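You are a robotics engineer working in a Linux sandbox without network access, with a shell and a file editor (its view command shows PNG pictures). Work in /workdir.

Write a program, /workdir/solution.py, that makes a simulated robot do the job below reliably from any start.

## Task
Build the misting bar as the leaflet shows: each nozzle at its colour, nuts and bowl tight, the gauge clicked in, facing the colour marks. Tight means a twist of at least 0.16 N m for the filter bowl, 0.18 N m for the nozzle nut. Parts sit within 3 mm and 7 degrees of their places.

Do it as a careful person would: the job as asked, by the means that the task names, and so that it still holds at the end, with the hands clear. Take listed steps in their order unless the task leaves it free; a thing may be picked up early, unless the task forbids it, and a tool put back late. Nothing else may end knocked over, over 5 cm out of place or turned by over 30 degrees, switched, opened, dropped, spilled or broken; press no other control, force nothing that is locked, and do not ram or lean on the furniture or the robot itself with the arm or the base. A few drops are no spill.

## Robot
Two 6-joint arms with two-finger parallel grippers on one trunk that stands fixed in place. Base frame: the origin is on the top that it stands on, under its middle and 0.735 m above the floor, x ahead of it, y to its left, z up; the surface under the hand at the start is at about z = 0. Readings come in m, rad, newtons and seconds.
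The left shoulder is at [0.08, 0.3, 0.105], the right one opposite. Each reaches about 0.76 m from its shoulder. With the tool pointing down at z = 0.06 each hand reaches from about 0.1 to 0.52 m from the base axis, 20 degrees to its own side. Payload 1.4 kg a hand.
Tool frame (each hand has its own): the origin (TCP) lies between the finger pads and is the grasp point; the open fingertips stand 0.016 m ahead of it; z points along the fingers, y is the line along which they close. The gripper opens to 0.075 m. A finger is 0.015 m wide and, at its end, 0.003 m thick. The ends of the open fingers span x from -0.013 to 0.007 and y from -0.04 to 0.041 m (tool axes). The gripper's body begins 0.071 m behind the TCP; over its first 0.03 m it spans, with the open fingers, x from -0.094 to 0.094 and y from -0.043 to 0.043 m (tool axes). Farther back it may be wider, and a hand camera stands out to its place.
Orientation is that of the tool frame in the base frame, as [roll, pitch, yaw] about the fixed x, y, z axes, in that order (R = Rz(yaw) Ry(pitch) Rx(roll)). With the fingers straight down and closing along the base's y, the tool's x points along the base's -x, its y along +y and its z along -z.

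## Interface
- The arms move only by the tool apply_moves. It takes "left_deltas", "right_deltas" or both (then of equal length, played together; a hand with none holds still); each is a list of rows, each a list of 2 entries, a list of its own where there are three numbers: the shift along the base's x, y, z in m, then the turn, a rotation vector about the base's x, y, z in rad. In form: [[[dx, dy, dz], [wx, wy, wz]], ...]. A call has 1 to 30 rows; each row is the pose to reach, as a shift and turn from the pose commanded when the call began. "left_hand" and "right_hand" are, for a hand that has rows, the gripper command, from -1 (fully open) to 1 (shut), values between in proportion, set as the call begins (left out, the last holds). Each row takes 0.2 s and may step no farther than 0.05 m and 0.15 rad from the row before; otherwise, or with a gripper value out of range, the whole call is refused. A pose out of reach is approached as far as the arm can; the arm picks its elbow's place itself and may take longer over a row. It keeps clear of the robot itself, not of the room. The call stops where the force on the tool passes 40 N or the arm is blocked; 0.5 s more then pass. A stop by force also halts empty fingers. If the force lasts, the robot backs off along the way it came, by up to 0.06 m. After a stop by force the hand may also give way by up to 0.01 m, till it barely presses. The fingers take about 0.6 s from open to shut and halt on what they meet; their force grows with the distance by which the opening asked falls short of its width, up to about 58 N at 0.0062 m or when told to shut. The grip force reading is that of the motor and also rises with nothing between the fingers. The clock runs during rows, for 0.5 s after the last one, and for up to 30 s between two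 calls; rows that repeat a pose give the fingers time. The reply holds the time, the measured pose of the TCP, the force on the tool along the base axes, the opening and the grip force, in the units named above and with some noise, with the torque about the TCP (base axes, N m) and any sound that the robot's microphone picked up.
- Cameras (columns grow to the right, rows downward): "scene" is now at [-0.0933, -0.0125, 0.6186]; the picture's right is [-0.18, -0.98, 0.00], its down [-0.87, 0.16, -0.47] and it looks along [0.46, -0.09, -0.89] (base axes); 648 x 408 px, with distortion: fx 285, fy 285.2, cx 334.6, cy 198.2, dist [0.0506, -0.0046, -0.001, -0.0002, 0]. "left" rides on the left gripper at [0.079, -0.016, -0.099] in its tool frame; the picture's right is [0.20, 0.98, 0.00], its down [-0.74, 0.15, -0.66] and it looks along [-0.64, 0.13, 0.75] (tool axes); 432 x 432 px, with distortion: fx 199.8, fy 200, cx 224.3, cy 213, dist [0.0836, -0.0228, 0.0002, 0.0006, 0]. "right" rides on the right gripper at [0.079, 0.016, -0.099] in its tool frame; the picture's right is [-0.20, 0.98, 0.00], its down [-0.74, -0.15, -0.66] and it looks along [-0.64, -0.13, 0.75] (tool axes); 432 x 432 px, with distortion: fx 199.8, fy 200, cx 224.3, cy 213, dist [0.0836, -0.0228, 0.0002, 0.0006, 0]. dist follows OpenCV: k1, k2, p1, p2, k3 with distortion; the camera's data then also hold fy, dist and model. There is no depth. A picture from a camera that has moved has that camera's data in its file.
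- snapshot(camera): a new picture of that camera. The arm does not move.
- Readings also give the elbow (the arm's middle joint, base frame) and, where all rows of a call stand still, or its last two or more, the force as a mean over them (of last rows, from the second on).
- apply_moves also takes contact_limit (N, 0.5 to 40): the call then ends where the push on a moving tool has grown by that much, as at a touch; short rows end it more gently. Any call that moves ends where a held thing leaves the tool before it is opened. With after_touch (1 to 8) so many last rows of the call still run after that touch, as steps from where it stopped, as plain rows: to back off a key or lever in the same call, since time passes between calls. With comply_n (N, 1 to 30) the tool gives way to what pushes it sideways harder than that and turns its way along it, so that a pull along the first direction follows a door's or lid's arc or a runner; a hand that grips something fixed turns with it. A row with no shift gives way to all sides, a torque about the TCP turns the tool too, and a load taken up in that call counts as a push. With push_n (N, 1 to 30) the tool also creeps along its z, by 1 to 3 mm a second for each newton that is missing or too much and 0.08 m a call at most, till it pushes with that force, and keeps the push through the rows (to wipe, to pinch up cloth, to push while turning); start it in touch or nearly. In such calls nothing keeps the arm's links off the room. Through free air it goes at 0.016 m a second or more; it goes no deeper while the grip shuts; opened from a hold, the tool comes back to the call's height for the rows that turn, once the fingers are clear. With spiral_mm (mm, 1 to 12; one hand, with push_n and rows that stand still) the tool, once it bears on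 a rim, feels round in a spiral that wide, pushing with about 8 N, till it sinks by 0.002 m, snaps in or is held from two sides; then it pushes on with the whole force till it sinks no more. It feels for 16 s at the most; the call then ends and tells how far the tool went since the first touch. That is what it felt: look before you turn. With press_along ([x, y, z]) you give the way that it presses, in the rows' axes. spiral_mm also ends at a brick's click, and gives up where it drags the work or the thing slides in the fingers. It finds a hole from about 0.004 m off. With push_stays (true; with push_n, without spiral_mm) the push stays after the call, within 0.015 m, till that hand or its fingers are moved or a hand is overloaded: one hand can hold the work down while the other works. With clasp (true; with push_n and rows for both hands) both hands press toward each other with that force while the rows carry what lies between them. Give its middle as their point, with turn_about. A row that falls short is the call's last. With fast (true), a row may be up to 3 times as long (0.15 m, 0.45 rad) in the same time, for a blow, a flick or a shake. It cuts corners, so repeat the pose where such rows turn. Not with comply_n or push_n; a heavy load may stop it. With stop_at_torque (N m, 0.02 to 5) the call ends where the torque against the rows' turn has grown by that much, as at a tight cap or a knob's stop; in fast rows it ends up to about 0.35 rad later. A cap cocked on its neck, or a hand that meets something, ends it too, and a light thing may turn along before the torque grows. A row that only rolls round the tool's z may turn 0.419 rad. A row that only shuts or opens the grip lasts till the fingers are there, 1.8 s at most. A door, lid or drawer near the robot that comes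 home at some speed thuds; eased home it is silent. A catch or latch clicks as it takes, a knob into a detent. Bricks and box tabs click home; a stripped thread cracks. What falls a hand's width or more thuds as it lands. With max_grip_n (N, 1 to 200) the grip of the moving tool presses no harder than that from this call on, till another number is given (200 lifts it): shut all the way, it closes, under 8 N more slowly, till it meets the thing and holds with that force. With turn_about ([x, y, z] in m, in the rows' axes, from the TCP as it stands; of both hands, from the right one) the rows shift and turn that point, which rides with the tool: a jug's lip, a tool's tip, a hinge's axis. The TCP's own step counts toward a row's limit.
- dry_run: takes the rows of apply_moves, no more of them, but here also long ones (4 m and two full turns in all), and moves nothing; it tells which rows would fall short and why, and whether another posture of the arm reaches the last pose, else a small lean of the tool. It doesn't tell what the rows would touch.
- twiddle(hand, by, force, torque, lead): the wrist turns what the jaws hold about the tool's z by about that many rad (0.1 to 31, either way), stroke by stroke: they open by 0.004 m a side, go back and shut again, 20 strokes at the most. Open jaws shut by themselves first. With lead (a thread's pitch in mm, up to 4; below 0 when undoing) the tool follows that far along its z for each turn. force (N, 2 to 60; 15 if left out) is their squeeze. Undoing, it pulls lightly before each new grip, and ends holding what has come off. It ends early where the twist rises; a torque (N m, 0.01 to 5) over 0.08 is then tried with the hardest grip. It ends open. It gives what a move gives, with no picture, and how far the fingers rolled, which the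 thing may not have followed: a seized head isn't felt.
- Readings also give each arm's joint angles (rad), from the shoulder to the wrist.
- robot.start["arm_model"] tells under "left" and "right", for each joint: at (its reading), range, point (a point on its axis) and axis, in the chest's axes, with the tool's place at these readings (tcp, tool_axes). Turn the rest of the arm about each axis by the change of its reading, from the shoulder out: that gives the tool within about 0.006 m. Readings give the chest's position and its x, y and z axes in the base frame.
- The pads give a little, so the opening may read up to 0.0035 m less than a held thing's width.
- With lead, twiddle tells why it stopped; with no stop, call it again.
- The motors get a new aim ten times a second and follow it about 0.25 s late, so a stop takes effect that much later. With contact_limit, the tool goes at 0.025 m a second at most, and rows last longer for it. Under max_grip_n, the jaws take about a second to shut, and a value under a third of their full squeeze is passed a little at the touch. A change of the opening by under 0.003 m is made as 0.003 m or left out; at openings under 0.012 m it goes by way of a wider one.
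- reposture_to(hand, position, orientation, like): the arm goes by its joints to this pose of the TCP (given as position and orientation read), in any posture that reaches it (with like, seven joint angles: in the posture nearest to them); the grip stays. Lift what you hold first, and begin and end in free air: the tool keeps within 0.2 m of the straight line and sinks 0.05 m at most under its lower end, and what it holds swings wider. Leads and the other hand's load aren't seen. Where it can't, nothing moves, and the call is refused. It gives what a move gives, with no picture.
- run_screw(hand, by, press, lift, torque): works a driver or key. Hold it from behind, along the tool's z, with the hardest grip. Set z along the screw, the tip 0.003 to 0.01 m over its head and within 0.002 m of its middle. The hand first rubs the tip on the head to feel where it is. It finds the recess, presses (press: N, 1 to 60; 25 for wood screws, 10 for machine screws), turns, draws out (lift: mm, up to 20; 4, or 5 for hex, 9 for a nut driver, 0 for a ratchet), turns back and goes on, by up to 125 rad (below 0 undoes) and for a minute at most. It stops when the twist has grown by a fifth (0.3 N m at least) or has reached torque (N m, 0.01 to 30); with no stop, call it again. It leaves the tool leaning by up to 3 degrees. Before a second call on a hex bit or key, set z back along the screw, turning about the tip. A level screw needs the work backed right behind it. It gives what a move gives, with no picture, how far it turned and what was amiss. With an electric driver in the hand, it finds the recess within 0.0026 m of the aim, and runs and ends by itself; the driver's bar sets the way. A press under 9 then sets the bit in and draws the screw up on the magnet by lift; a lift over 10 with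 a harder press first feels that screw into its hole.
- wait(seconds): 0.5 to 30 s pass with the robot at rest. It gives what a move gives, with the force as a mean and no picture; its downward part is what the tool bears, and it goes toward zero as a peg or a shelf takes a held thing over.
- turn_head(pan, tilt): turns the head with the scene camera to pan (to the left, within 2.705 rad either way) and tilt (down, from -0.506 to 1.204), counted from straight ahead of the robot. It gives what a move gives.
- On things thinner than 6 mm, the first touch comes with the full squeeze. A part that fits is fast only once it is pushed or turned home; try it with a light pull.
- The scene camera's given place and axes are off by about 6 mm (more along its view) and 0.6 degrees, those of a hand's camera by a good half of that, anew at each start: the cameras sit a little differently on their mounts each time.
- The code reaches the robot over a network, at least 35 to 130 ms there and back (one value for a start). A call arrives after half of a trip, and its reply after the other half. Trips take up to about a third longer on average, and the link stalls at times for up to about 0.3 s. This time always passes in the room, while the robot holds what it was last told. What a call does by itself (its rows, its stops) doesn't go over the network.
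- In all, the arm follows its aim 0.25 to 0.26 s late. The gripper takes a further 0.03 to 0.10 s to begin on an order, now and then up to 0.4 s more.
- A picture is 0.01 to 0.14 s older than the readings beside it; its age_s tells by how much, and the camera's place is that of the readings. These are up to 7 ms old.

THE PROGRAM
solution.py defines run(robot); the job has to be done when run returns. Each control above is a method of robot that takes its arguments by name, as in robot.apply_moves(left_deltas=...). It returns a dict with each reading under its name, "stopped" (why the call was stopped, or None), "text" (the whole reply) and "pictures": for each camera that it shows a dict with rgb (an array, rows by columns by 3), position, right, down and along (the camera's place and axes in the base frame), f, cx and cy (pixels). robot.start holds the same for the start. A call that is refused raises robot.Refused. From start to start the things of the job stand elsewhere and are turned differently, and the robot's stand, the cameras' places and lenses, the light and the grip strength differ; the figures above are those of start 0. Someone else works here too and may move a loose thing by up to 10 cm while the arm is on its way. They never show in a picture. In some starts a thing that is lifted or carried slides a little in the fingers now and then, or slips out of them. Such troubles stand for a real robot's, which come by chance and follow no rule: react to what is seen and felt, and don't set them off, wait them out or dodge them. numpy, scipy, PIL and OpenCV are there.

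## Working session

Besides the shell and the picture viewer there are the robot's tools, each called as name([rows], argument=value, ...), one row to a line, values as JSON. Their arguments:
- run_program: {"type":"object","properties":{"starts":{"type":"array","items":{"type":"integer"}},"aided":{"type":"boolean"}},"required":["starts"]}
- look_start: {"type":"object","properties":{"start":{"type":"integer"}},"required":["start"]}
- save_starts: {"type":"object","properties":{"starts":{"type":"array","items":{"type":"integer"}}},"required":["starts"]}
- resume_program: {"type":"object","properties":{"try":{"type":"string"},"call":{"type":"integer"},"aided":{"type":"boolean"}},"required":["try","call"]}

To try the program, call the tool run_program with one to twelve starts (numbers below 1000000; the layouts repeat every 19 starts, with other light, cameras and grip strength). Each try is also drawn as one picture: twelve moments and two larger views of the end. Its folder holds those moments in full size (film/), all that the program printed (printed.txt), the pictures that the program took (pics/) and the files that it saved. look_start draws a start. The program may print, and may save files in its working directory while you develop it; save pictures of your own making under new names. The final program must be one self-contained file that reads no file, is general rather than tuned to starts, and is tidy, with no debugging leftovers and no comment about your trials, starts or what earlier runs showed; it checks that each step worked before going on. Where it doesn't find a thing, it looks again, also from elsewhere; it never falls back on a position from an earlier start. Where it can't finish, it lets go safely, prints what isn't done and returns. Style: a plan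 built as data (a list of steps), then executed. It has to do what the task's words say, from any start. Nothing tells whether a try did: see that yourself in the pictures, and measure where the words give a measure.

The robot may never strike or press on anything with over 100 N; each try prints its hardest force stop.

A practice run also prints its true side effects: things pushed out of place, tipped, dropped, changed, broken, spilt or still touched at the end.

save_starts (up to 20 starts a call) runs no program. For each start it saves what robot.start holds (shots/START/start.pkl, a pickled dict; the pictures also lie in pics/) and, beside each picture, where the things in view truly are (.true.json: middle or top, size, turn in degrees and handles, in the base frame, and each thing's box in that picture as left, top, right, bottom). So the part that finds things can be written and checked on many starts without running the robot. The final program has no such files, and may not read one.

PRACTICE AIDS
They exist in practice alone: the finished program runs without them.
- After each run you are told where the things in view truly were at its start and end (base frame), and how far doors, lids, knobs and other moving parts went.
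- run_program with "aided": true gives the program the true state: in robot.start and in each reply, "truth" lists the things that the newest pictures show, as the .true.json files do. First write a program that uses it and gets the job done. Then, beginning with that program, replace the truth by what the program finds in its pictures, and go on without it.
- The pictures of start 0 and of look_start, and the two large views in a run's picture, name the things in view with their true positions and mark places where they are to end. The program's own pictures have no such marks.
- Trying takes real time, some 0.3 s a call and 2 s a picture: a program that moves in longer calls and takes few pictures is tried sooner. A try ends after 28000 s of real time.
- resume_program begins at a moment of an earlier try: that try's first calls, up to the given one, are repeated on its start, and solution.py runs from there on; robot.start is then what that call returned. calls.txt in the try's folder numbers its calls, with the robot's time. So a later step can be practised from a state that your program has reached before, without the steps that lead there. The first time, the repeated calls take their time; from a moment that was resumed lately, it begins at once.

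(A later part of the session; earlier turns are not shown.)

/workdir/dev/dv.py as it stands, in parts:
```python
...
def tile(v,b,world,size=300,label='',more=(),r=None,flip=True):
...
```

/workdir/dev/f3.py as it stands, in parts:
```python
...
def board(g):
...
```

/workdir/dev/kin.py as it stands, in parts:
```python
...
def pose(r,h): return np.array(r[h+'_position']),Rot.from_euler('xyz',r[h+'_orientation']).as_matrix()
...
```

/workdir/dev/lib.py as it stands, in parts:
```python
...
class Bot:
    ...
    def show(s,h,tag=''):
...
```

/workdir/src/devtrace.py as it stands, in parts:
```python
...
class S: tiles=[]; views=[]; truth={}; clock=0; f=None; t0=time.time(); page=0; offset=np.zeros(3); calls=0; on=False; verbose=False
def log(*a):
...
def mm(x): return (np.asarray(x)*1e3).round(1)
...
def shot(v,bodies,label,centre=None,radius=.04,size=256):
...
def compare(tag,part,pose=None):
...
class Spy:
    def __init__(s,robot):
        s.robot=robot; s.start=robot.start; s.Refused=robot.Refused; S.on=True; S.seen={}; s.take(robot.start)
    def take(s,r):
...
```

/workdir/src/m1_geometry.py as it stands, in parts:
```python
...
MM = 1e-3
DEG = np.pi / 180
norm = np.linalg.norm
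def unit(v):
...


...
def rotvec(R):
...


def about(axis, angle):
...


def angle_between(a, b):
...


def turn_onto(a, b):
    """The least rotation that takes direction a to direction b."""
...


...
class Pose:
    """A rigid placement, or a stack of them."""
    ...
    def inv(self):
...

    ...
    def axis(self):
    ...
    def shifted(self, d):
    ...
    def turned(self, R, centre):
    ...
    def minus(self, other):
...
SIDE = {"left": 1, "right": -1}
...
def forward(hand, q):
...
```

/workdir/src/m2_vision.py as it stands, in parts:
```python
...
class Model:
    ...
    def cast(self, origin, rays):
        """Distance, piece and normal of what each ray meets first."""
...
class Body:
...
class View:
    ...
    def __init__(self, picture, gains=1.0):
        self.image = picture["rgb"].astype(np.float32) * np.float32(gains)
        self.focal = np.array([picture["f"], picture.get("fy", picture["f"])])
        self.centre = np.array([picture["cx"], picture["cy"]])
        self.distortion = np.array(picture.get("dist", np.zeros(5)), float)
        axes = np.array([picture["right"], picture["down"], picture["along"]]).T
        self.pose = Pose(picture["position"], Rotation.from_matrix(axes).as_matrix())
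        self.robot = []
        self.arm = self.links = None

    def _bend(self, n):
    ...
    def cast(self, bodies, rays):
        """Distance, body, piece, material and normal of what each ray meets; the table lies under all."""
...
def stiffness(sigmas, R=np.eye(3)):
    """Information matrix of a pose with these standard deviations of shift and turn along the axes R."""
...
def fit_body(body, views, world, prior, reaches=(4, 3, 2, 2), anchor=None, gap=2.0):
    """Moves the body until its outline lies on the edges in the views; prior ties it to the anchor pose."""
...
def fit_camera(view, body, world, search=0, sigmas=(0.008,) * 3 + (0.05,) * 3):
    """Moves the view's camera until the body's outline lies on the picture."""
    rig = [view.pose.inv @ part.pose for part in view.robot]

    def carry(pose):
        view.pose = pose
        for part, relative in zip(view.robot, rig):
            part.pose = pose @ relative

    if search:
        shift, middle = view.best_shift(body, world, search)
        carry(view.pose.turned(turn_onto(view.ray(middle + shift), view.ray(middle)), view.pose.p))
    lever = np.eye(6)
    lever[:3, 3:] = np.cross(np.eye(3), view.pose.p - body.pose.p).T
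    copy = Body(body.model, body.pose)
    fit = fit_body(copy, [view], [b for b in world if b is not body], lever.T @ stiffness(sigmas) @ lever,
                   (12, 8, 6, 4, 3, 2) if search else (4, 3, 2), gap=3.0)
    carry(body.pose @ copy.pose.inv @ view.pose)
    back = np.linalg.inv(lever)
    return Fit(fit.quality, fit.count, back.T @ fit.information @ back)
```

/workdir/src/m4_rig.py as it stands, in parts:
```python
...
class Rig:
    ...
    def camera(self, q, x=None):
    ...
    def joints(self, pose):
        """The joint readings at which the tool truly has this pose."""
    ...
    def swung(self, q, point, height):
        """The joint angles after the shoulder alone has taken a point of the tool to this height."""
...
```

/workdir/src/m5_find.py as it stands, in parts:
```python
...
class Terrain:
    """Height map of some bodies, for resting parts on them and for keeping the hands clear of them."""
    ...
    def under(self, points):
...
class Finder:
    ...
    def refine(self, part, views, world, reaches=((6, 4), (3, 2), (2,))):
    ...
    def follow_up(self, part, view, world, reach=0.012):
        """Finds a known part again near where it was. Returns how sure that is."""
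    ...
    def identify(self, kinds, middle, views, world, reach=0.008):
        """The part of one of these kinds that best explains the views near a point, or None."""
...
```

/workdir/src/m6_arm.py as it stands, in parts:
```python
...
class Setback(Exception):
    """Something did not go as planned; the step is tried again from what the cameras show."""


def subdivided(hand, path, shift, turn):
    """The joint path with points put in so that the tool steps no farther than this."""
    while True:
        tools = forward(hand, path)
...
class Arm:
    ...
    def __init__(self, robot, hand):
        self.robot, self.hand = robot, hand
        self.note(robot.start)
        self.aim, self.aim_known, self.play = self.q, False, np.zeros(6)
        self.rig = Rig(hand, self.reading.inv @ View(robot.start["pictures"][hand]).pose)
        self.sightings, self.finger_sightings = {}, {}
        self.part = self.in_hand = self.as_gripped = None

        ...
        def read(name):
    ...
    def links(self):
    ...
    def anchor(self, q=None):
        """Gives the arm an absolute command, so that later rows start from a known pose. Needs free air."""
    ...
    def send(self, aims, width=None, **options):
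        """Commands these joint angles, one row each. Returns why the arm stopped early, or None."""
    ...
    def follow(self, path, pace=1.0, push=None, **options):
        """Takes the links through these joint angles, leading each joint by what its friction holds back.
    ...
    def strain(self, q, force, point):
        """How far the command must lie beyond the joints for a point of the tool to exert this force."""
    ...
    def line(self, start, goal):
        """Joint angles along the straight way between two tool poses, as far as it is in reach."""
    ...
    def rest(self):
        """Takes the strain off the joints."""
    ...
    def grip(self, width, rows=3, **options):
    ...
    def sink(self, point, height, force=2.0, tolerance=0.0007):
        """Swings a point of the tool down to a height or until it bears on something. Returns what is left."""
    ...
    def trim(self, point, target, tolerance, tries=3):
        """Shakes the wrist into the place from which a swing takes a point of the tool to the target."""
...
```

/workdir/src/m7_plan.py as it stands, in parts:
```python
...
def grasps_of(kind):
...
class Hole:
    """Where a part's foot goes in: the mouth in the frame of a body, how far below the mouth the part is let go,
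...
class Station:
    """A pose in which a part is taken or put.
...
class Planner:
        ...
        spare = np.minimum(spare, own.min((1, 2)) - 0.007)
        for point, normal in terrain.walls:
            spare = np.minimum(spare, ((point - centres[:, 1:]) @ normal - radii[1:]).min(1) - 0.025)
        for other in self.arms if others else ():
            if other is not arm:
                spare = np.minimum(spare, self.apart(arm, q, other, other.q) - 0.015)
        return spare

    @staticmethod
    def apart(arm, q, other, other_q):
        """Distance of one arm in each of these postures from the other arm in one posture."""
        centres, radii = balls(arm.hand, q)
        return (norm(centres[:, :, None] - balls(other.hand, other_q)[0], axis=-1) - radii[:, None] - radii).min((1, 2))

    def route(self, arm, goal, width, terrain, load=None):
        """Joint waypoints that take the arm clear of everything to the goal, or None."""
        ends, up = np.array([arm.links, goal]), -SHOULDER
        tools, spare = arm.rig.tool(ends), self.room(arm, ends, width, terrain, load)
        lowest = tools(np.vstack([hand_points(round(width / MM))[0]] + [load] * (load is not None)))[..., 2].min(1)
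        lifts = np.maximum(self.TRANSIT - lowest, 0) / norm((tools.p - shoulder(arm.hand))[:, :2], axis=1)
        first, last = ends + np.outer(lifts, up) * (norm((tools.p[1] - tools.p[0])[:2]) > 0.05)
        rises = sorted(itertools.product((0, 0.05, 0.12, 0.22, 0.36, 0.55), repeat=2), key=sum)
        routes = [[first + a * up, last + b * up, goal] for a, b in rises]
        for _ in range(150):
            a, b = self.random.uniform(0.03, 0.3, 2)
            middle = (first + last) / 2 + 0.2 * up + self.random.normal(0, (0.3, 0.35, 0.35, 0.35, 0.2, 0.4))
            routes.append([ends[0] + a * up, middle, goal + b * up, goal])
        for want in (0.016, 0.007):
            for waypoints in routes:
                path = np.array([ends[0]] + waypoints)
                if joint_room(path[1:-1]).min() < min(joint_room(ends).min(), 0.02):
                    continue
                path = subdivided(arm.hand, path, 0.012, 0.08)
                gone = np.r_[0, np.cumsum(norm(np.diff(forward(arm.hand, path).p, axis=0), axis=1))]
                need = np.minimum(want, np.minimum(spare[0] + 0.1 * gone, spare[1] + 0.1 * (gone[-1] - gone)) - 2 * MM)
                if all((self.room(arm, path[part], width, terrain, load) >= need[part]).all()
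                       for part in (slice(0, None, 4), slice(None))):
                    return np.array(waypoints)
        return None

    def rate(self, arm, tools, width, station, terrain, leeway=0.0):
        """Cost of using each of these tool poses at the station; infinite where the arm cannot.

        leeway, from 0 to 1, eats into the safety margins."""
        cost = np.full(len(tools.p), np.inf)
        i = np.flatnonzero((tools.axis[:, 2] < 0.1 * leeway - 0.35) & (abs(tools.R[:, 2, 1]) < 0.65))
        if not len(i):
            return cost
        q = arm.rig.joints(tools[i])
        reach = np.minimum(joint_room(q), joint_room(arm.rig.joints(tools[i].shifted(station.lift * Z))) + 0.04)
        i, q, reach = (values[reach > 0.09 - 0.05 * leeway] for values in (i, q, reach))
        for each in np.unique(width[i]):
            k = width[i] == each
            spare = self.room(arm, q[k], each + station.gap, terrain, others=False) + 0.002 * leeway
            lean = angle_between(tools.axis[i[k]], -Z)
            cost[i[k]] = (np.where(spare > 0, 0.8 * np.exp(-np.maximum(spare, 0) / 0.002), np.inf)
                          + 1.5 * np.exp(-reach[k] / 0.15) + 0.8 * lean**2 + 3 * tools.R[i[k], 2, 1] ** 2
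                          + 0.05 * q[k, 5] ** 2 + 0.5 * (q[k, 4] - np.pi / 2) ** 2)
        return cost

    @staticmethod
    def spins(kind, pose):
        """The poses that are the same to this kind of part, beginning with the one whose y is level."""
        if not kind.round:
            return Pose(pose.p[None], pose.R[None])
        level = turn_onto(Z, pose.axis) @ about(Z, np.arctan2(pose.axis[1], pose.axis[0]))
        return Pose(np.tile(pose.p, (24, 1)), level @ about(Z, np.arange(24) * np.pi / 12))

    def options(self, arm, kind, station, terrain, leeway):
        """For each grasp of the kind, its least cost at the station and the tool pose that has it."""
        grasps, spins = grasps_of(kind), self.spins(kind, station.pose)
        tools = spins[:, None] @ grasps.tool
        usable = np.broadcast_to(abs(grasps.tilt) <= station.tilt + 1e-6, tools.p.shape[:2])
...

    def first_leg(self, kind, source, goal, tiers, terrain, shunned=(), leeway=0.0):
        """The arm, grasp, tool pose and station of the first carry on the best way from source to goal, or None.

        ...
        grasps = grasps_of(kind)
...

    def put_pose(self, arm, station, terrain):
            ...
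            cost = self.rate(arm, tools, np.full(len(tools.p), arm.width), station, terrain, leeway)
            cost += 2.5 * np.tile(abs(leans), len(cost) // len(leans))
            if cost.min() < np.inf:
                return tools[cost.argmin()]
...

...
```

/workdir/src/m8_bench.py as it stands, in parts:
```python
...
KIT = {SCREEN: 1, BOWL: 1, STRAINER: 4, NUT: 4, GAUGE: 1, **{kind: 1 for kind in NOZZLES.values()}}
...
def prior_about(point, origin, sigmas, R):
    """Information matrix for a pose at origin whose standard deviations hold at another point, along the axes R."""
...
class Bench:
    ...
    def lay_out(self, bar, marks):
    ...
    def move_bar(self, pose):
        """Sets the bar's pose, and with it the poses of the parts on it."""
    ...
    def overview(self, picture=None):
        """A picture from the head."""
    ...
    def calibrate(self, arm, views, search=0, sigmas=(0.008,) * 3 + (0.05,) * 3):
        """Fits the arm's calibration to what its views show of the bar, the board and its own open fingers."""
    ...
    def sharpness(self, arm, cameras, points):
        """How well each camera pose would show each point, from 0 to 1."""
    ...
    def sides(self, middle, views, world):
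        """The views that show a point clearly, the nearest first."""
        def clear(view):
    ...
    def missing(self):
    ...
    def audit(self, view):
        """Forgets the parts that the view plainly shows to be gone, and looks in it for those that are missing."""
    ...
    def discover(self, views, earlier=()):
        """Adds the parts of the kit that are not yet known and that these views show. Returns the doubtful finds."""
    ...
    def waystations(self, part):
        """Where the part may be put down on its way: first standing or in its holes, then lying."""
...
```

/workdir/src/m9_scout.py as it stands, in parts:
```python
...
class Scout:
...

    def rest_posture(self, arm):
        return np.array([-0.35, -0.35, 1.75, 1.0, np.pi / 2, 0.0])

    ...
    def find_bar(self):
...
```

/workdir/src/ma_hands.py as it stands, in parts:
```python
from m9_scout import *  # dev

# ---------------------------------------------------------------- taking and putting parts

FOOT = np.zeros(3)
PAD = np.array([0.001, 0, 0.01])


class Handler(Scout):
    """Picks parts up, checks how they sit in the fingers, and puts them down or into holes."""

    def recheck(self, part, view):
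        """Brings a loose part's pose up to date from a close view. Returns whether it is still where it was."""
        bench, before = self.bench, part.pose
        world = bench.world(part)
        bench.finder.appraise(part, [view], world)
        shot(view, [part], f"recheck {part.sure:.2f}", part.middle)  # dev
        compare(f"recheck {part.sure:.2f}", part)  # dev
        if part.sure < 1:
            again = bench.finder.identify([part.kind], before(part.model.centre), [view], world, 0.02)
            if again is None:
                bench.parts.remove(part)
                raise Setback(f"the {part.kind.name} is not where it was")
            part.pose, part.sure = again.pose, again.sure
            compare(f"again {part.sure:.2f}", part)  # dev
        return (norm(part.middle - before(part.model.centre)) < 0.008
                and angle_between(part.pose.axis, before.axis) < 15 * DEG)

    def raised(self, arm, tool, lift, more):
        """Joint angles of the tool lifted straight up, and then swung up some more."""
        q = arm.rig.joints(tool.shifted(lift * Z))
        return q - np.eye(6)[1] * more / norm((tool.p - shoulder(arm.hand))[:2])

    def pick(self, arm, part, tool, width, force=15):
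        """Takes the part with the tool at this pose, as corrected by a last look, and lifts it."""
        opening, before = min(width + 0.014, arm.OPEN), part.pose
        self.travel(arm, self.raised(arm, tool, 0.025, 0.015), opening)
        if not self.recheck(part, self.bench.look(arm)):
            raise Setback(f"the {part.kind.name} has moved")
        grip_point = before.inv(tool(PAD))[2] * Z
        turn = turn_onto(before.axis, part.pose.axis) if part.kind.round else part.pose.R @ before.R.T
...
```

```bash
cd /workdir && python3 - <<'E'
def sub(f,a,b,n=1):
    s=open(f).read(); assert a in s,(f,a); open(f,'w').write(s.replace(a,b,n))
sub('src/m7_plan.py','''            cost += 2.5 * np.tile(abs(leans), len(cost) // len(leans))
''','''            cost += 2.5 * np.tile(abs(leans), len(cost) // len(leans)) + 0.15 * norm(tools.minus(arm.tool)[:, 3:], axis=1)
''')
sub('src/m6_arm.py','''    """Something did not go as planned; the step is tried again from what the cameras show."""
''','''    """Something did not go as planned; the step is tried again from what the cameras show."""

    def __init__(self, what, place=None, bar_moved=False):
        super().__init__(what)
        self.place, self.bar_moved = place, bar_moved
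''')
sub('src/m2_vision.py','''    rig = [view.pose.inv @ part.pose for part in view.robot]

    def carry(pose):
        view.pose = pose
        for part, relative in zip(view.robot, rig):
            part.pose = pose @ relative

''','')
sub('src/m2_vision.py','carry(view.pose.turned','view.carry(view.pose.turned')
sub('src/m2_vision.py','    carry(body.pose @ copy','    view.carry(body.pose @ copy')
sub('src/m2_vision.py','''        self.arm = self.links = None
''','''        self.arm = self.links = self.number = None

    def carry(self, pose):
        """Moves the camera, and the hand that it rides on."""
        self.robot[0].pose = pose @ self.pose.inv @ self.robot[0].pose
        self.pose = pose
''')
f='src/m9_scout.py'
s=open(f).read(); s=s[:s.index('    def rest_posture')]+'''    @staticmethod
    def load(arm):
        return arm.in_hand(arm.part.model.points[::2]) if arm.part else None

    @staticmethod
    def check(arm, stopped=None):
        """Raises a setback if the arm has lost what it held or was stopped."""
        if arm.part and (stopped and "left" in stopped or arm.width < arm.holding - 0.006):
            name, arm.part = arm.part.kind.name, None
            raise Setback(f"the {name} slipped out of the fingers", arm.tool.p)
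        if stopped:
            raise Setback(f"the {arm.hand} arm was stopped: {stopped}")

    def make_way(self, arm, postures, distance):
        """Sends the other arm aside if it is nearer than this to any of these postures of the arm."""
        other = self.arms[arm is self.arms[0]]
        if self.planner.apart(arm, postures, other, other.q).min() < distance:
            q = self.lookouts[other]
            apart = np.min([self.planner.apart(other, q, arm, each) for each in postures], 0)
            self.retire(other, 6 * np.minimum(apart, distance + 0.06))

    def retire(self, arm, worth=0.0):
        """Takes the arm to a nearby posture high up on its own side."""
        q = self.lookouts[arm]
        place = forward(arm.hand, q).p
        score = worth + np.minimum(place[:, 1] * SIDE[arm.hand], 0.3) + 2 * np.minimum(place[:, 2], 0.16) - 0.1 * abs(q - arm.q).max(1)
        order = np.argsort(-score)[:400]
        if not arm.aim_known:
            arm.anchor()
        terrain, load = self.bench.terrain(), self.load(arm)
        for goal in q[order[self.planner.room(arm, q[order], arm.width, terrain, load) > 0.016]][:4]:
            route = self.planner.route(arm, goal, arm.width, terrain, load)
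            if route is not None:
                return self.check(arm, arm.follow(route, 0.9))
        raise Setback(f"the {arm.hand} arm cannot get out of the way")

    def travel(self, arm, goal, width=None):
        """Takes the arm to these joint angles by a clear way, after sending the other arm aside if need be."""
        if not arm.aim_known:
            arm.anchor()
        for distance in (0.05, 0.14):
            self.make_way(arm, np.linspace(arm.q, goal, 7), distance)
            route = self.planner.route(arm, goal, max(width or 0, arm.width), self.bench.terrain(), self.load(arm))
            if route is not None:
                return self.check(arm, arm.follow(route, 0.9, width=width))
        raise Setback(f"no clear way for the {arm.hand} arm")

    def look_from_best(self, worths):
        """Takes a picture from the clear lookout that is worth most, less the way there; None if there is none."""
        offers, most = [], max(worth.max() for worth in worths.values())
        for arm, worth in worths.items():
            q = self.lookouts[arm]
            score = worth - 0.06 * most * abs(q - arm.q).max(1)
            order = np.argsort(-score)[:200]
            room = self.planner.room(arm, q[order], arm.OPEN, self.bench.terrain(), others=False)
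            offers += [(score[i], arm, q[i]) for i in order[(room > 0.016) & (worth[order] > 0)][:2]]
        for _, arm, q in sorted(offers, key=lambda offer: -offer[0]):
            try:
                self.travel(arm, q, arm.OPEN)
                return self.bench.look(arm)
            except Setback as setback:
                print(setback)
        return None

    def look_at(self, point, unlike=(), arms=None):
        """A close picture of a point, from another side than these views."""
        worths = {}
        for arm in arms or self.arms:
            cameras = arm.rig.camera(self.lookouts[arm])
            worths[arm] = self.bench.sharpness(arm, cameras, point[None])[:, 0] * (1.3 - 2 * norm(cameras.p - point, axis=1))
            for view in unlike:
                worths[arm] *= np.clip(angle_between(cameras.p - point, view.pose.p - point) / (45 * DEG), 0.05, 1)
        return self.look_from_best(worths)

    def spot_bar(self, picture=None):
        """The bar and its marks as the head sees them, after moving the arms and the head if need be."""
        found = find_bar(self.bench.overview(picture))
        for pan, tilt, swing in ((0, 1.1, 0.1), (0.45, 1.0, -0.2), (-0.3, 1.0, 0.4), (0.2, 0.85, 0.1)):
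            if found:
                break
            for arm in self.arms:
                if self.bench.bar:
                    self.retire(arm, -abs(self.lookouts[arm][:, :2] - [-swing, -0.3]).sum(1))
                else:
                    arm.anchor(np.array([-swing / 2, -0.2, 1.75, 1.0, np.pi / 2, 0.0]))
            self.robot.turn_head(pan=pan, tilt=tilt)
            found = find_bar(self.bench.overview())
        if not found:
            raise Setback("the bar is not in sight", bar_moved=True)
        log("bar", mm(found[0].pose.p), rotvec(found[0].pose.R) / DEG, found[1])  # dev
        return found

    def follow_bar(self):
        """Finds the bar again on its board, first from the head and then from close by."""
        bench, views = self.bench, []
        for arm in self.arms:
            self.retire(arm)
        bench.move_bar(self.spot_bar()[0].pose)
        for _ in range(2):
            views += filter(None, [self.look_at(bench.bar.pose(np.array([-0.02, 0, 0.05])), views,
                                                [arm for arm in self.arms if not arm.part])])
        bar = Body(bench.bar.model, bench.bar.pose)
        fit = fit_body(bar, views, bench.world(), stiffness([0.01, 0.01, 1e-5, 1e-4, 1e-4, 0.1]), (14, 10, 6, 4, 3, 2))
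        if fit.quality > 0.45:
            bench.move_bar(bar.pose)

    def ground(self):
        """Points all over the table where a part may lie, and how likely each is."""
        grid = np.array(list(itertools.product(range(-400, 200, 30), range(-470, 510, 30), [15]))) * MM
        ground = self.bench.board.pose(grid)
        free = Terrain(self.bench.fixtures).under(ground) < 0.03
        return ground[free], np.where((grid[free, 0] > -0.26) & (abs(grid[free, 1]) < 0.48), 1.0, 0.15)

    def shown(self, view, ground):
        """How well the view shows each point of the ground."""
        rays = ground - view.pose.p
        open_ = view.cast(self.bench.world() + view.robot, unit(rays))[0] > norm(rays, axis=1) - 0.015
        return self.bench.sharpness(view.arm, view.pose[None], ground)[0] * open_

    def novelty(self, arm, views):
        """How unlike the postures of these views each lookout is."""
        novelty = np.ones(len(self.lookouts[arm]))
        for view in views:
            if view.arm is arm:
                off = (self.lookouts[arm] - view.links) / [0.6, 0.8, 0.8, 0.6, 0.5, 1.2]
                novelty *= 1 - 0.9 * np.exp(-(off**2).sum(1))
        return novelty

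    def survey(self):
        """Calibrates each arm on the bar, then looks over the whole bench for the parts."""
        bench = self.bench
        bench.lay_out(*self.spot_bar(self.robot.start["pictures"]["scene"]))
        along_bar = bench.bar.pose(np.array(list(itertools.product((-35, 10), range(-190, 190, 30), [50]))) * MM)
        views, (ground, unseen) = [], self.ground()
        for arm in self.arms:
            q = self.lookouts[arm]
            cameras, height = arm.rig.camera(q), forward(arm.hand, q).p[:, 2]
            of_bar, of_ground = (bench.sharpness(arm, cameras, points) for points in (along_bar, ground))
            own = np.clip(0.6 + 4 * SIDE[arm.hand] * ground[:, 1], 0, 1)
            for _ in range(14):
                if len(arm.sightings) < 5:
                    worth = of_bar.mean(1) * (height > (0.125 if arm.sightings else 0.17)) * self.novelty(arm, views)
                else:
                    worth = of_ground @ np.float32(unseen * own) * self.novelty(arm, views)
                    if worth.max() < 4:
                        break
                view = self.look_from_best({arm: worth})
                if view:
                    views.append(view)
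                    bench.calibrate(arm, [view], 32 if len(arm.sightings) < 3 else 12)
                    unseen *= 1 - self.shown(view, ground)
            bench.calibrate(arm, [view for view in views if view.arm is arm])
            if len(arm.sightings) < 4:
                raise Setback(f"the {arm.hand} arm could not be calibrated")
            log("rig", arm.rig.x[:6] / DEG, mm(arm.rig.x[6:12]), arm.rig.x[12:15] / DEG, mm(arm.rig.x[15:18]))  # dev
        self.search(KIT, ground, unseen, views, bench.discover(views), 10)
        bench.floor = 0.0

    def search(self, kinds, ground, unseen, views, doubtful, looks):
        """Looks at doubtful finds and at the unseen ground until no part of these kinds is missing."""
        bench, examined = self.bench, []
        sight = functools.lru_cache(None)(lambda arm: bench.sharpness(arm, arm.rig.camera(self.lookouts[arm]), ground))
        for _ in range(looks):
            wanted = [kind for kind in bench.missing() if kind in kinds]
            log("missing", [k.name for k in wanted], len(doubtful))  # dev
            if not wanted:
                return
            doubtful = [part for part in doubtful
                        if part.kind in wanted and sum(norm(part.middle - place) < 0.02 for place in examined) < 2]
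            if doubtful:
                examined.append(doubtful.pop(0).middle)
                view = self.look_at(examined[-1], bench.sides(examined[-1], views, bench.world())[:2])
            else:
                view = self.look_from_best({arm: sight(arm) @ np.float32(unseen) * self.novelty(arm, views)
                                            for arm in self.arms})
            if view:
                unseen = unseen * (1 - 0.9 * self.shown(view, ground))
                doubtful = bench.discover([view], views) + doubtful
                views = views[-20:] + [view]

    def search_again(self, kind, place=None):
        """Looks for a part that has gone missing, first around the place where it was last seen."""
        ground, unseen = self.ground()
        if place is not None:
            unseen = unseen * (0.1 + 1 / (1 + (norm((ground - place)[:, :2], axis=1) / 0.09) ** 4))
        self.search([kind], ground, unseen, [], [], 30)
'''
open(f,'w').write(s)
sub('src/m6_arm.py','self.part = self.in_hand = self.as_gripped = None','self.part = self.in_hand = self.as_gripped = self.holding = None')
open('src/ma_hands.py','w').write('''from m9_scout import *  # dev

# ---------------------------------------------------------------- taking and putting parts

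PAD = np.array([0.001, 0, 0.01])


def moved_with(kind, tool, before, after):
    """The tool pose that holds a part at the pose after as this one holds it at the pose before."""
    centre = before.inv(tool(PAD))[2] * Z
    turn = turn_onto(before.axis, after.axis) if kind.round else after.R @ before.R.T
    return tool.turned(turn, before(centre)).shifted(after(centre) - before(centre))


class Handler(Scout):
    """Picks parts up, checks how they sit in the fingers, and puts them down or into holes."""

    @staticmethod
    def above(arm, tool, lift, rise):
        """Joint angles of the tool lifted straight up as far as it goes, and swung up to the whole rise."""
        path = arm.line(tool, tool.shifted(lift * Z))
        if not len(path):
            raise Setback(f"the {arm.hand} arm cannot reach that far")
        return np.vstack([arm.rig.swung(path[-1], PAD, tool(PAD)[2] + rise), path[::-1]])

    def withdraw(self, arm, rise):
        """Takes the hand straight up."""
        tool = arm.tool
        if tool.p[2] > 0.07:
            self.check(arm, arm.swing(PAD, tool(PAD)[2] + rise, 0.008))
        else:
            self.check(arm, arm.follow(self.above(arm, tool, min(rise, 0.025), rise)[::-1], 0.2))

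    def recheck(self, part, view):
        """Brings a part's pose up to date from a close view; a setback if it is no longer where it was."""
        bench, before, middle = self.bench, part.pose, part.middle
        world = bench.world(part)
        if bench.finder.follow_up(part, view, world) < 1.2:
            shot(view, [part], f"doubt {part.sure:.2f}", part.middle)  # dev
            again = bench.finder.identify([part.kind], middle, [view], world, 0.02)
            if again and again.sure > part.sure:
                part.pose, part.sure, part.perch = again.pose, again.sure, None
        shot(view, [part], f"recheck {part.sure:.2f}", part.middle)  # dev
        compare(f"recheck {part.sure:.2f}", part)  # dev
        if part.sure < 0.7:
            bench.parts.remove(part)
            bench.audit(view)
            raise Setback(f"the {part.kind.name} is not where it was", middle)
        bench.audit(view)
        turn = angle_between(part.pose.axis, before.axis) if part.kind.round else norm(part.pose.minus(before)[3:])
        if norm(part.middle - middle) > 0.009 or turn > 12 * DEG or part not in bench.parts:
            raise Setback(f"the {part.kind.name} has moved", middle)

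    def pick(self, arm, part, tool, width):
        """Takes the part with the tool at this pose, as corrected by two last looks, and lifts it."""
        bench, kind = self.bench, part.kind
        opening, planned, before = min(width + 0.013, arm.OPEN), tool, part.pose
        self.travel(arm, self.above(arm, tool, 0.02, 0.035)[0], opening)
        view = bench.look(arm)
        bench.calibrate(arm, [view], sigmas=(0.002,) * 3 + (0.008,) * 3)
        self.recheck(part, view)
        tool = moved_with(kind, planned, before, part.pose)
        way = self.above(arm, tool, 0.02, 0.03)
        if self.planner.room(arm, way, opening, bench.terrain(part), others=False).min() < -0.003:
            raise Setback(f"there is no room for the fingers at the {kind.name}")
        self.check(arm, arm.follow(way[:-1], 0.2))
        view, seen = bench.look(arm), part.pose
        fit = bench.finder.refine(part, [view], bench.world(part), ((4, 3), (2, 2)))
        shot(view, [part], f"last {fit.quality:.2f} {fit.count}", part.middle)  # dev
        compare(f"last {fit.quality:.2f}", part)  # dev
        if fit.quality < 0.4:
            part.pose = seen
        tool = moved_with(kind, planned, before, part.pose)
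        arm.trim(PAD, tool(PAD), 0.0011, 2)
        left = arm.sink(PAD, tool(PAD)[2])
        log("pick at", mm(arm.tool(PAD) - tool(PAD)), (rotvec(arm.tool.R @ tool.R.T) / DEG).round(1))  # dev
        held = arm.tool.inv @ part.pose
        if left < 0.003:
            arm.grip(0, 4, max_grip_n=kind.squeeze)
        log("gripped", arm.width, width)  # dev
        if not -0.004 < arm.width - width < 0.003:
            arm.grip(opening)
            self.withdraw(arm, 0.03)
            raise Setback(f"the fingers missed the {kind.name}", part.middle)
        centre, spindle = held(held.inv(PAD)[2] * Z), held.R[:, 2 if kind.round else 0]
        held = held.turned(turn_onto(spindle, unit(spindle * [1, 0, 1])), centre).shifted(-Y * centre[1])
        arm.part, arm.in_hand, arm.as_gripped, arm.holding = part, held, held, arm.width
        bench.parts.remove(part)
        part.seat = part.perch = None
        self.withdraw(arm, 0.03)
        if not self.measure_hold(arm, bench.look(arm)):
            print(f"the {kind.name} is hard to see between the fingers")

    def measure_hold(self, arm, view):
        """Measures how the part sits between the fingers. Returns whether the picture showed it."""
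        self.check(arm)
        part, tool, world = arm.part, arm.tool, self.bench.world()
        turns = (0.015 if part.kind.round else 0.08, 0.12, 0.02)

        def fitted(start, anchor, shifts):
            part.pose = tool @ start
            prior = prior_about(tool(PAD), part.pose.p, shifts + turns, tool.R)
            fit = fit_body(part, [view], world, prior, (5, 3, 2, 2), tool @ anchor, 1.5)
            return fit.quality, tool.inv @ part.pose

        def apart(a, b):
            return norm(a(part.model.points) - b(part.model.points), axis=1).mean()

        quality, held = fitted(arm.in_hand, arm.as_gripped, (0.002, 0.0004, 0.001))
        if quality < 0.45 or apart(held, arm.in_hand) > 0.003:
            log("   doubt hold %.2f" % quality, mm(apart(held, arm.in_hand)))  # dev
            starts = [arm.in_hand.turned(about(Y, tip * DEG), PAD).shifted(np.array([x, 0, z]) * MM)
                      for tip in (-14, 0, 14) for x, z in ((0, 0), (-4, 0), (4, 0), (0, 5), (0, -4))]
            other, slid = max((fitted(start, start, (0.004, 0.0004, 0.004)) for start in starts), key=lambda f: f[0])
            if other > max(quality + 0.05, 0.4):
                quality, held, arm.as_gripped = other, slid, slid
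        change = held.minus(arm.in_hand)  # dev
        if quality > 0.35:
            arm.in_hand = held
        part.pose = tool @ arm.in_hand
        shot(view, [part], f"held {quality:.2f}", part.middle, 0.04)  # dev
        compare(f"held {quality:.2f} {mm(change[:3])} {(change[3:] / DEG).round(1)}", part)  # dev
        return quality > 0.35

    def let_go(self, arm, pose, rise=0.03):
        """Opens the fingers, notes that the part is now at this pose, and takes the hand up."""
        part, arm.part = arm.part, None
        arm.grip(min(arm.width + 0.013, arm.OPEN))
        part.pose = pose
        self.bench.parts.append(part)
        self.withdraw(arm, rise)
        return part

    def put_pose(self, arm, station):
        tool = self.planner.put_pose(arm, station, self.bench.terrain())
        if tool is None:
            raise Setback(f"the {arm.part.kind.name} cannot be put there as it is held")
        return tool

    def put_down(self, arm, station):
        """Sets the held part on the board."""
        bench, part = self.bench, arm.part
        self.travel(arm, self.above(arm, self.put_pose(arm, station), 0.015, 0.025)[0])
        view = bench.look(arm)
        self.measure_hold(arm, view)
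        tool = self.put_pose(arm, station)
        way = self.above(arm, tool, 0.015, 0.02)
        self.travel(arm, way[0])
        self.check(arm, arm.follow(way[:-1], 0.15))
        points = arm.in_hand(part.model.points)
        lowest = points[tool(points)[:, 2].argmin()]
        left = arm.sink(lowest, tool(lowest)[2] - 0.005, 1.0)
        log("put down", mm(left - 0.005), "tip %.0f" % (angle_between((arm.tool @ arm.in_hand).axis, Z) / DEG))  # dev
        self.check(arm)
        shift = (arm.tool @ arm.in_hand)(part.model.centre) - station.pose(part.model.centre)
        self.let_go(arm, station.pose.shifted(shift * [1, 1, 0]))

    def sight_hole(self, arm, hole):
        """Measures the held part and the hole in one picture. Returns the picture and the mouth's place."""
        view = self.bench.look(arm)
        self.measure_hold(arm, view)
        seen = self.bench.sight(hole.body, view, [arm.part])
        if hole.body is self.bench.bar and (seen is None or norm(seen.pose(hole.mouth) - hole.body.pose(hole.mouth)) > 0.006):
            raise Setback("the bar has moved", bar_moved=True)
        seen = seen or hole.body
        shot(view, [arm.part, seen], "hover", seen.pose(hole.mouth), 0.03, 256)  # dev
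        return view, seen.pose(hole.mouth)

    def line_up(self, arm, hole, height, offset, tolerance):
        """Hovers with the foot at this height over the hole, where a swing takes it in. Returns the mouth's place."""
        mouth = hole.body.pose(hole.mouth)
        for look in range(4):
            above = arm.tool(arm.in_hand.p)[2] - mouth[2] - height
            if abs(above) > 0.0015:
                self.check(arm, arm.swing(arm.in_hand.p, mouth[2] + height))
                arm.rest()
            mouth = self.sight_hole(arm, hole)[1]
            miss = arm.miss(arm.in_hand.p, mouth + offset)
            log("  line up", mm(miss), mm(arm.tool(arm.in_hand.p)[2] - mouth[2]), "tip %.1f" % (arm.part.tip / DEG))  # dev
            if norm(miss) < tolerance * (1 + look / 3) or look == 3:
                break
            arm.trim(arm.in_hand.p, mouth + offset, 0.7 * tolerance)
        return mouth

    def bring_over(self, arm, station):
        """Carries the held part over a hole, so that it comes upright as it swings down to the mouth."""
        hole = station.hole
        for _ in range(3):
            mouth = hole.body.pose(hole.mouth)
            tool = self.put_pose(arm, station)
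            landing = arm.line(tool, tool.shifted(hole.depth * Z))[-1]
            self.travel(arm, arm.rig.swung(landing, arm.in_hand.p, mouth[2] + hole.hovers[0] + 0.01))
            mouth = self.sight_hole(arm, hole)[1]
            landed = arm.rig.tool(arm.rig.swung(arm.links, arm.in_hand.p, mouth[2])) @ arm.in_hand
            turn = angle_between(landed.axis, Z) if arm.part.kind.round else norm(landed.minus(station.pose)[3:])
            log("  over", mm(landed.p - mouth), "turn %.1f" % (turn / DEG))  # dev
            if turn < 3 * DEG and norm(landed.p - mouth) < 0.007:
                return

    def enter(self, arm, station, needed):
        """Feeds the held part's foot into a hole, at least this deep, by tapping until it goes in."""
        hole = station.hole
        self.bring_over(arm, station)
        for height in hole.hovers[:-1]:
            self.line_up(arm, hole, height, np.zeros(3), 0.0015)
        for tap in range(9):
            offset = about(Z, 2.4 * tap) @ X * 0.0006 * np.sqrt(max(tap - 1, 0))
            mouth = self.line_up(arm, hole, hole.hovers[-1], offset, 0.0005)
            sunk = hole.depth + 0.001 - arm.sink(arm.in_hand.p, mouth[2] - hole.depth - 0.001)
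            log("  tap", tap, "sunk", mm(sunk), mm(arm.tool(arm.in_hand.p) - mouth), "bearing %.1f" % arm.bearing)  # dev
            self.check(arm)
            if sunk > needed:
                self.sight_hole(arm, hole)  # dev
                return
            view, mouth = self.sight_hole(arm, hole)
            foot = arm.tool(arm.in_hand.p)
            along = (foot - view.pose.p) * (mouth[2] - foot[2]) / (foot - view.pose.p)[2]
            log("  touch", mm(foot - mouth), mm(along))  # dev
            if norm(along) < 0.006 and len(hole.hovers) == 1:
                arm.in_hand = arm.as_gripped = arm.in_hand.shifted(along @ arm.tool.R)
        self.withdraw(arm, hole.hovers[0] + 0.01)
        raise Setback(f"the {arm.part.kind.name} does not go in")

    def set_aside(self, arm, station):
        """Leaves the held part at a station on its way."""
        if station.hole:
            self.enter(arm, station, 0.6 * station.hole.depth)
            self.let_go(arm, station.pose)
        else:
            self.put_down(arm, station)

    def fetch(self, part, goal, shunned):
        """Returns the arm that holds the part fit for the goal, after putting it down and taking it anew if need be."""
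        bench, grasps = self.bench, grasps_of(part.kind)
        for _ in range(6):
            source, ways = Station(part.pose), bench.waystations(part)
            legs = (self.planner.first_leg(part.kind, source, goal, ways, bench.terrain(part), shunned, leeway)
                    for leeway in (0.0, 1.0))
            arm, grasp, tool, station = next(filter(None, legs), [None] * 4)
            if arm is None:
                raise Setback(f"there is no way to take the {part.kind.name}", part.middle)
            log("--- leg", arm.hand, "tilt %.0f" % (grasps.tilt[grasp] / DEG), "style", grasps.style[grasp], "total %.1f" % S.total, arm.rig.joints(tool).round(2), "goal" if station is goal else (mm(station.pose.p), bool(station.hole)))  # dev
            shunned.append((arm, tool))
            self.pick(arm, part, tool, grasps.width[grasp])
            if station is goal:
                return arm
            self.set_aside(arm, station)
            shunned.clear()
        raise Setback(f"the {part.kind.name} does not come to lie as needed")

    def inspect(self, arm, part, seat):
        """Where a part that was left at this seat on the bar really is, in the bar's frame, as seen from two sides."""
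        bench = self.bench
        views = [bench.look(arm)]
        views += filter(None, [self.look_at(part.middle, views, [arm])])
        for view in views:
            seen = bench.sight(bench.bar, view)
            if seen is None:
                raise Setback("the bar has moved", bar_moved=True)
            view.carry(bench.bar.pose @ seen.pose.inv @ view.pose)
        fits = []
        for rise in (0, 0.004, 0.009):
            part.pose = bench.bar.pose @ seat.shifted(rise * Z)
            prior = stiffness((0.0015, 0.0015, 0.004, 0.06, 0.06, 0.2))
            fits.append((fit_body(part, views, bench.world(), prior, (5, 3, 2, 2), gap=1.5).quality - 10 * rise, part.pose))
        quality, part.pose = max(fits, key=lambda f: f[0])
        for view in views:  # dev
            shot(view, [part], f"inspect {quality:.2f}", part.middle)  # dev
        compare(f"inspect {quality:.2f} {mm((bench.bar.pose.inv @ part.pose).p - seat.p)}", part)  # dev
        if quality < 0.35:
            bench.parts.remove(part)
            bench.audit(views[-1])
            raise Setback(f"the {part.kind.name} is not in its place", part.middle)
        return bench.bar.pose.inv @ part.pose

    def screw(self, part, torque):
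        """Turns a part that rests on its thread, stroke by stroke, until it takes this torque."""
        bench = self.bench
        stroke = self.planner.stroke(part.kind, (bench.bar.pose @ part.seat).p - 0.003 * Z, bench.terrain(part))
        if stroke is None:
            raise Setback(f"there is no room to turn the {part.kind.name}")
        arm, width, tools = stroke
        opening = width + 0.014
        log("stroke", arm.hand, 5 * len(tools.p), "tilt %.0f" % (angle_between(tools.axis[0], -Z) / DEG))  # dev
        self.make_way(arm, arm.rig.joints(tools)[::6], 0.05)
        self.travel(arm, self.above(arm, tools[0], 0, 0.04)[0], opening)
        seen = bench.sight(bench.bar, bench.look(arm))
        if seen is None:
            raise Setback("the bar has moved", bar_moved=True)
        tools = tools.shifted(seen.pose(part.seat.p) - bench.bar.pose(part.seat.p))
        path = arm.rig.joints(tools)
        centre = tools[0].inv(seen.pose(part.seat.p))
        arm.follow(path[0], 0.2)
        for count in range(14):
            log("  at", mm(arm.tool(PAD) - tools[0](PAD)))  # dev
            arm.trim(PAD, tools[0](PAD), 0.002, 1)
            force = 12 if count < 9 else (12, 20, 30, 45, 58)[count - 9]  # dev
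            arm.grip(0, 3, max_grip_n=force)
            w = arm.width  # dev
            stopped = arm.follow(path, 1.0, (-2.5 * Z, centre))
            log("  stroke", count, force, w, arm.width, mm(arm.tool(PAD) - tools[-1](PAD)), "lag", ((arm.aim - arm.q) * 1e3).round(), arm.force, arm.moment, stopped)  # dev
            arm.grip(opening)
            view = bench.look(arm)  # dev
            fit_body(part, [view], bench.world(), stiffness((0.0005, 0.0005, 0.004, 0.02, 0.02, 0.2)), (5, 3, 2, 2))  # dev
            shot(view, [part], "turned", part.middle)  # dev
            compare("  ", part)  # dev
            arm.follow(path[::-1], 1.0)
        self.withdraw(arm, 0.04)
        return arm

    def push_home(self, arm, depth):
        """Pushes the held part down into its socket until it clicks."""
        q, foot, top = arm.q, arm.in_hand.p, arm.tool(arm.in_hand.p)[2]
        arm.grip(0, 2, max_grip_n=55)
        for force in (4, 8, 12, 16, 20, 25, 30, 35):
            tool = arm.tool
            arm.send(np.tile(arm.q + arm.strain(arm.q, -force * Z, foot), (2, 1)))
            log("  push", force, mm(arm.tool(foot)[2] - top), mm(arm.tool(foot) - tool(foot)), (rotvec(arm.tool.R @ tool.R.T) / DEG).round(1), arm.force)  # dev
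            self.bench.look(arm)  # dev
            compare("  ", arm.part, arm.tool @ arm.in_hand)  # dev
            if "click" in arm.text:
                break
        arm.rest()
''')
open('src/mb_job.py','w').write('''from ma_hands import *  # dev

# ---------------------------------------------------------------- the plan and its execution

@dataclass(eq=False)
class Step:
    """One part to be fitted. Heights are those of its foot over the table, in mm.

    y: its port along the bar. mouth: where it enters. release: where it is let go. rest: where it then stays.
    hovers: the heights over the mouth at which it is lined up. tilt: how far the tool may lean from its axis.
    torque: the twist with which it is screwed down. pushed: whether it has to click in. under: the step beneath it."""
    name: str
    kind: Kind
    y: float
    mouth: float
    release: float
    rest: float
    hovers: tuple = (4,)
    tilt: float = 50
    torque: float = 0.0
    pushed: bool = False
    under: "Step" = None
    part: Part = None
    fastened: bool = False

    @property
    def seat(self):
        return Pose(np.array([0, self.y, self.rest]) * MM)

    def station(self, bench):
        centre = self.under.part.seat.p if self.under and self.under.kind is STRAINER and self.under.part else self.seat.p
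        hole = Hole(bench.bar, np.r_[centre[:2], self.mouth * MM], (self.mouth - self.release) * MM,
                    tuple(height * MM for height in self.hovers))
        return Station(bench.bar.pose @ Pose(hole.mouth - hole.depth * Z), hole.depth, tilt=self.tilt * DEG, gap=0.011, hole=hole)


def make_plan(marks):
    """The leaflet's steps in their order. marks: the colours of the marks from the filter's end on."""
    screen = Step("screen in the filter head", SCREEN, FILTER_Y, PORT_TOP, 69, 68.5)
    bowl = Step("bowl screwed over the screen", BOWL, FILTER_Y, PORT_TOP, 75, 75, (47, 6), 20, torque=0.3, under=screen)
    strainers = [Step(f"strainer in the {colour} port", STRAINER, y, PORT_TOP, 68, 62.5) for colour, y in zip(marks, PORT_Y)]
    nozzles = [Step(f"{colour} nozzle on its strainer", NOZZLES[colour], step.y, 83.2, 79.5, 79.5, tilt=55, under=step)
               for colour, step in zip(marks, strainers)]
    nuts = [Step(f"nut screwed over the {colour} nozzle", NUT, step.y, PORT_TOP, 75.5, 75.5, (35, 13), 25, torque=0.3, under=step)
            for colour, step in zip(marks, nozzles)]
    gauge = Step("gauge clicked in, facing the marks", GAUGE, GAUGE_Y, GAUGE_TOP, 66, 60.5, tilt=35, pushed=True)
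    return [screen, bowl, *strainers, *nozzles, *nuts, gauge]


class Job(Handler):
    """Carries the steps out, and tries each again from what the cameras show when it fails."""

    def __init__(self, robot):
        super().__init__(robot)
        self.plan, self.last_seen, self.shunned = [], None, []
        self.setbacks = {}

    def seated(self, step):
        return step.part in self.bench.parts and step.part.seat is not None

    def done(self, step):
        return self.seated(step) and (step.fastened or not (step.torque or step.pushed))

    def loose_part(self, step):
        """The loose part of the step's kind that lies best, looked for anew if none is known."""
        for search in (False, True):
            if search:
                self.search_again(step.kind, self.last_seen)
            parts = [part for part in self.bench.parts if part.kind is step.kind and not part.seat]
            if parts:
                goal = self.bench.bar.pose(step.seat.p)
                return min(parts, key=lambda part: norm(part.middle - goal) + 0.1 * part.tip)
        raise Setback(f"the {step.kind.name} is nowhere to be seen")

    def fit(self, step):
        """Brings a part to its seat and sees that it is there."""
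        bench, goal = self.bench, step.station(self.bench)
        arm = self.fetch(self.loose_part(step), goal, self.shunned)
        if step.pushed:
            self.enter(arm, goal, -0.002)
            self.push_home(arm, 0.014)
        else:
            self.enter(arm, goal, min(0.7 * goal.hole.depth, 0.005) - 0.003 * bool(step.torque))
        part = step.part = self.let_go(arm, bench.bar.pose @ step.seat, 0.035)
        step.fastened, part.perch = step.pushed, part.pose
        seat = self.inspect(arm, part, step.seat)
        if norm((seat.p - step.seat.p) * [1, 1, 0.3 if step.torque or step.pushed else 1]) > 0.0025 or part.tip > 7 * DEG:
            part.perch = part.pose
            raise Setback(f"the {step.kind.name} does not sit right", part.middle)
        part.seat = Pose(step.seat.p + np.clip(seat.p - step.seat.p, -0.0006, 0.0006) * [1, 1, 0])
        bench.move_bar(bench.bar.pose)

    def perform(self, step):
        if not self.seated(step):
            self.fit(step)
        if step.torque:
            arm = self.screw(step.part, step.torque)
            self.inspect(arm, step.part, step.seat)
            step.fastened = True

    def put_away(self, arm):
        """Sets down what the hand holds, at the first free place where it can."""
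        standing, lying = self.bench.waystations(arm.part)
        stations = [Station(each.pose, slack=slack) for slack in (10 * DEG, 45 * DEG, 90 * DEG)
                    for each in standing + lying if not each.hole]
        station = next((each for each in stations if self.planner.put_pose(arm, each, self.bench.terrain())), None)
        if station is None:
            raise Setback(f"there is no place to put the {arm.part.kind.name}")
        self.put_down(arm, station)

    def recover(self, setback):
        """Frees the hands and finds the bar again if it is in doubt."""
        self.last_seen = setback.place
        for arm in self.arms:
            if self.planner.room(arm, arm.links[None], arm.width, self.bench.terrain(), self.load(arm), False)[0] < 0.004:
                self.withdraw(arm, 0.035)
        if setback.bar_moved:
            self.follow_bar()
        for arm in self.arms:
            if arm.part:
                self.put_away(arm)

    def work(self):
        """Performs the first step that is not done, until all are or one keeps failing."""
        setback = None
        while step := next((step for step in self.plan if not self.done(step)), None):
            try:
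                if setback:
                    self.recover(setback)
                checkpoint(self, step)  # dev
                setback = None
                self.perform(step)
                self.shunned.clear()
            except Setback as error:
                setback = error
                log("!!!", error)  # dev
                print(f"{step.name}: {error}")
                self.setbacks[step] = self.setbacks.get(step, 0) + 1
                if self.setbacks[step] > 4:
                    return
''')
E
cat >> src/devtrace.py <<'E'
def _ids():
    import m8_bench as B
    D={'kind '+k.name:k for k in B.KIT}; D.update({'model '+k.name:k.model for k in B.KIT}); D['robot']=S.robot; return D
def checkpoint(job,step):
    if not S.on: return
    log('=====',step.name); ids={id(v):k for k,v in _ids().items()}; b=job.bench; keep=b._terrain,b.finder; b._terrain=None,None; b.finder=None
    class P(pickle.Pickler):
        def persistent_id(s,o): return ids.get(id(o))
    os.makedirs('ckpt',exist_ok=True); P(open(f'ckpt/{S.calls:04d}.pkl','wb')).dump((job,S.truth,S.calls)); b._terrain,b.finder=keep
    pickle.dump(S.rec,open('rec.pkl','wb'))
def restore(path):
    ids=_ids()
    class U(pickle.Unpickler):
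        def persistent_load(s,k): return ids[k]
    job,S.truth,S.calls=U(open(path,'rb')).load(); S.bench=job.bench; job.bench.move_bar(job.bench.bar.pose); return job
E
sed -i 's/s.robot=robot; s.start=robot.start;/S.robot=s; s.robot=robot; s.start=robot.start;/' src/devtrace.py
cat > dev/harness.py <<'E'
import os; os.environ['OMP_NUM_THREADS']='1'; os.environ['OPENBLAS_NUM_THREADS']='1'
import sys; sys.path.insert(0,'/workdir/src')
from mb_job import *
import traceback,json
def run(robot):
    cv2.setNumThreads(1); spy=Spy(robot); cfg=json.load(open('/workdir/dev/cfg.json')); n=os.getcwd().split('start')[-1].split('_')[0]
    try:
        if cfg.get('resume'):
            job=restore('/workdir/runs/'+cfg['resume'])
        else:
            job=Job(spy); job.survey(); job.plan=make_plan(job.bench.marks)
        only=cfg.get('only',{}).get(n)
        if only:
            full=getattr(job,'full',job.plan); job.full=full; job.plan=[full[i] for i in only]
        job.work()
        log('undone',[s.name for s in job.plan if not job.done(s)])
    except Exception:
        log(traceback.format_exc()); print(traceback.format_exc()[-200:])
    pickle.dump(S.rec,open('rec.pkl','wb'))
E
cp dev/harness.py solution.py; python3 dev/p1.py 0,1,2,6,7,13,18 0
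```

```text
Traceback (most recent call last):
  File "/workdir/dev/p1.py", line 26, in <module>
    leg=leg or pl.first_leg(st.kind,Station(part.pose),goal,b.waystations(part),b.terrain(part),(),lee)
                                                            ~~~~~~~~~~~~~^^^^^^
  File "/workdir/src/m8_bench.py", line 240, in waystations
    for (tip, slack), (rank, spot) in itertools.product(kind.parkings, enumerate(self.spots(part, 8))):
                                                                                 ~~~~~~~~~~^^^^^^^^^
  File "/workdir/src/m8_bench.py", line 227, in spots
    chosen = [reach.max(0).argmin(), (norm(grid - part.middle, axis=1) + abs(reach.min(0) - 0.27)).argmin()] * free.any()
             ~~~~~~~~~~~~~~~~~~~~~~~~~~~~~~~~~~~~~~~~~~~~~~~~~~~~~~~~~~~~~~~~~~~~~~~~~~~~~~~~~~~~~~~~~~~~~~~~^~~~~~~~~~~~
TypeError: can't multiply sequence by non-int of type 'numpy.bool'
```

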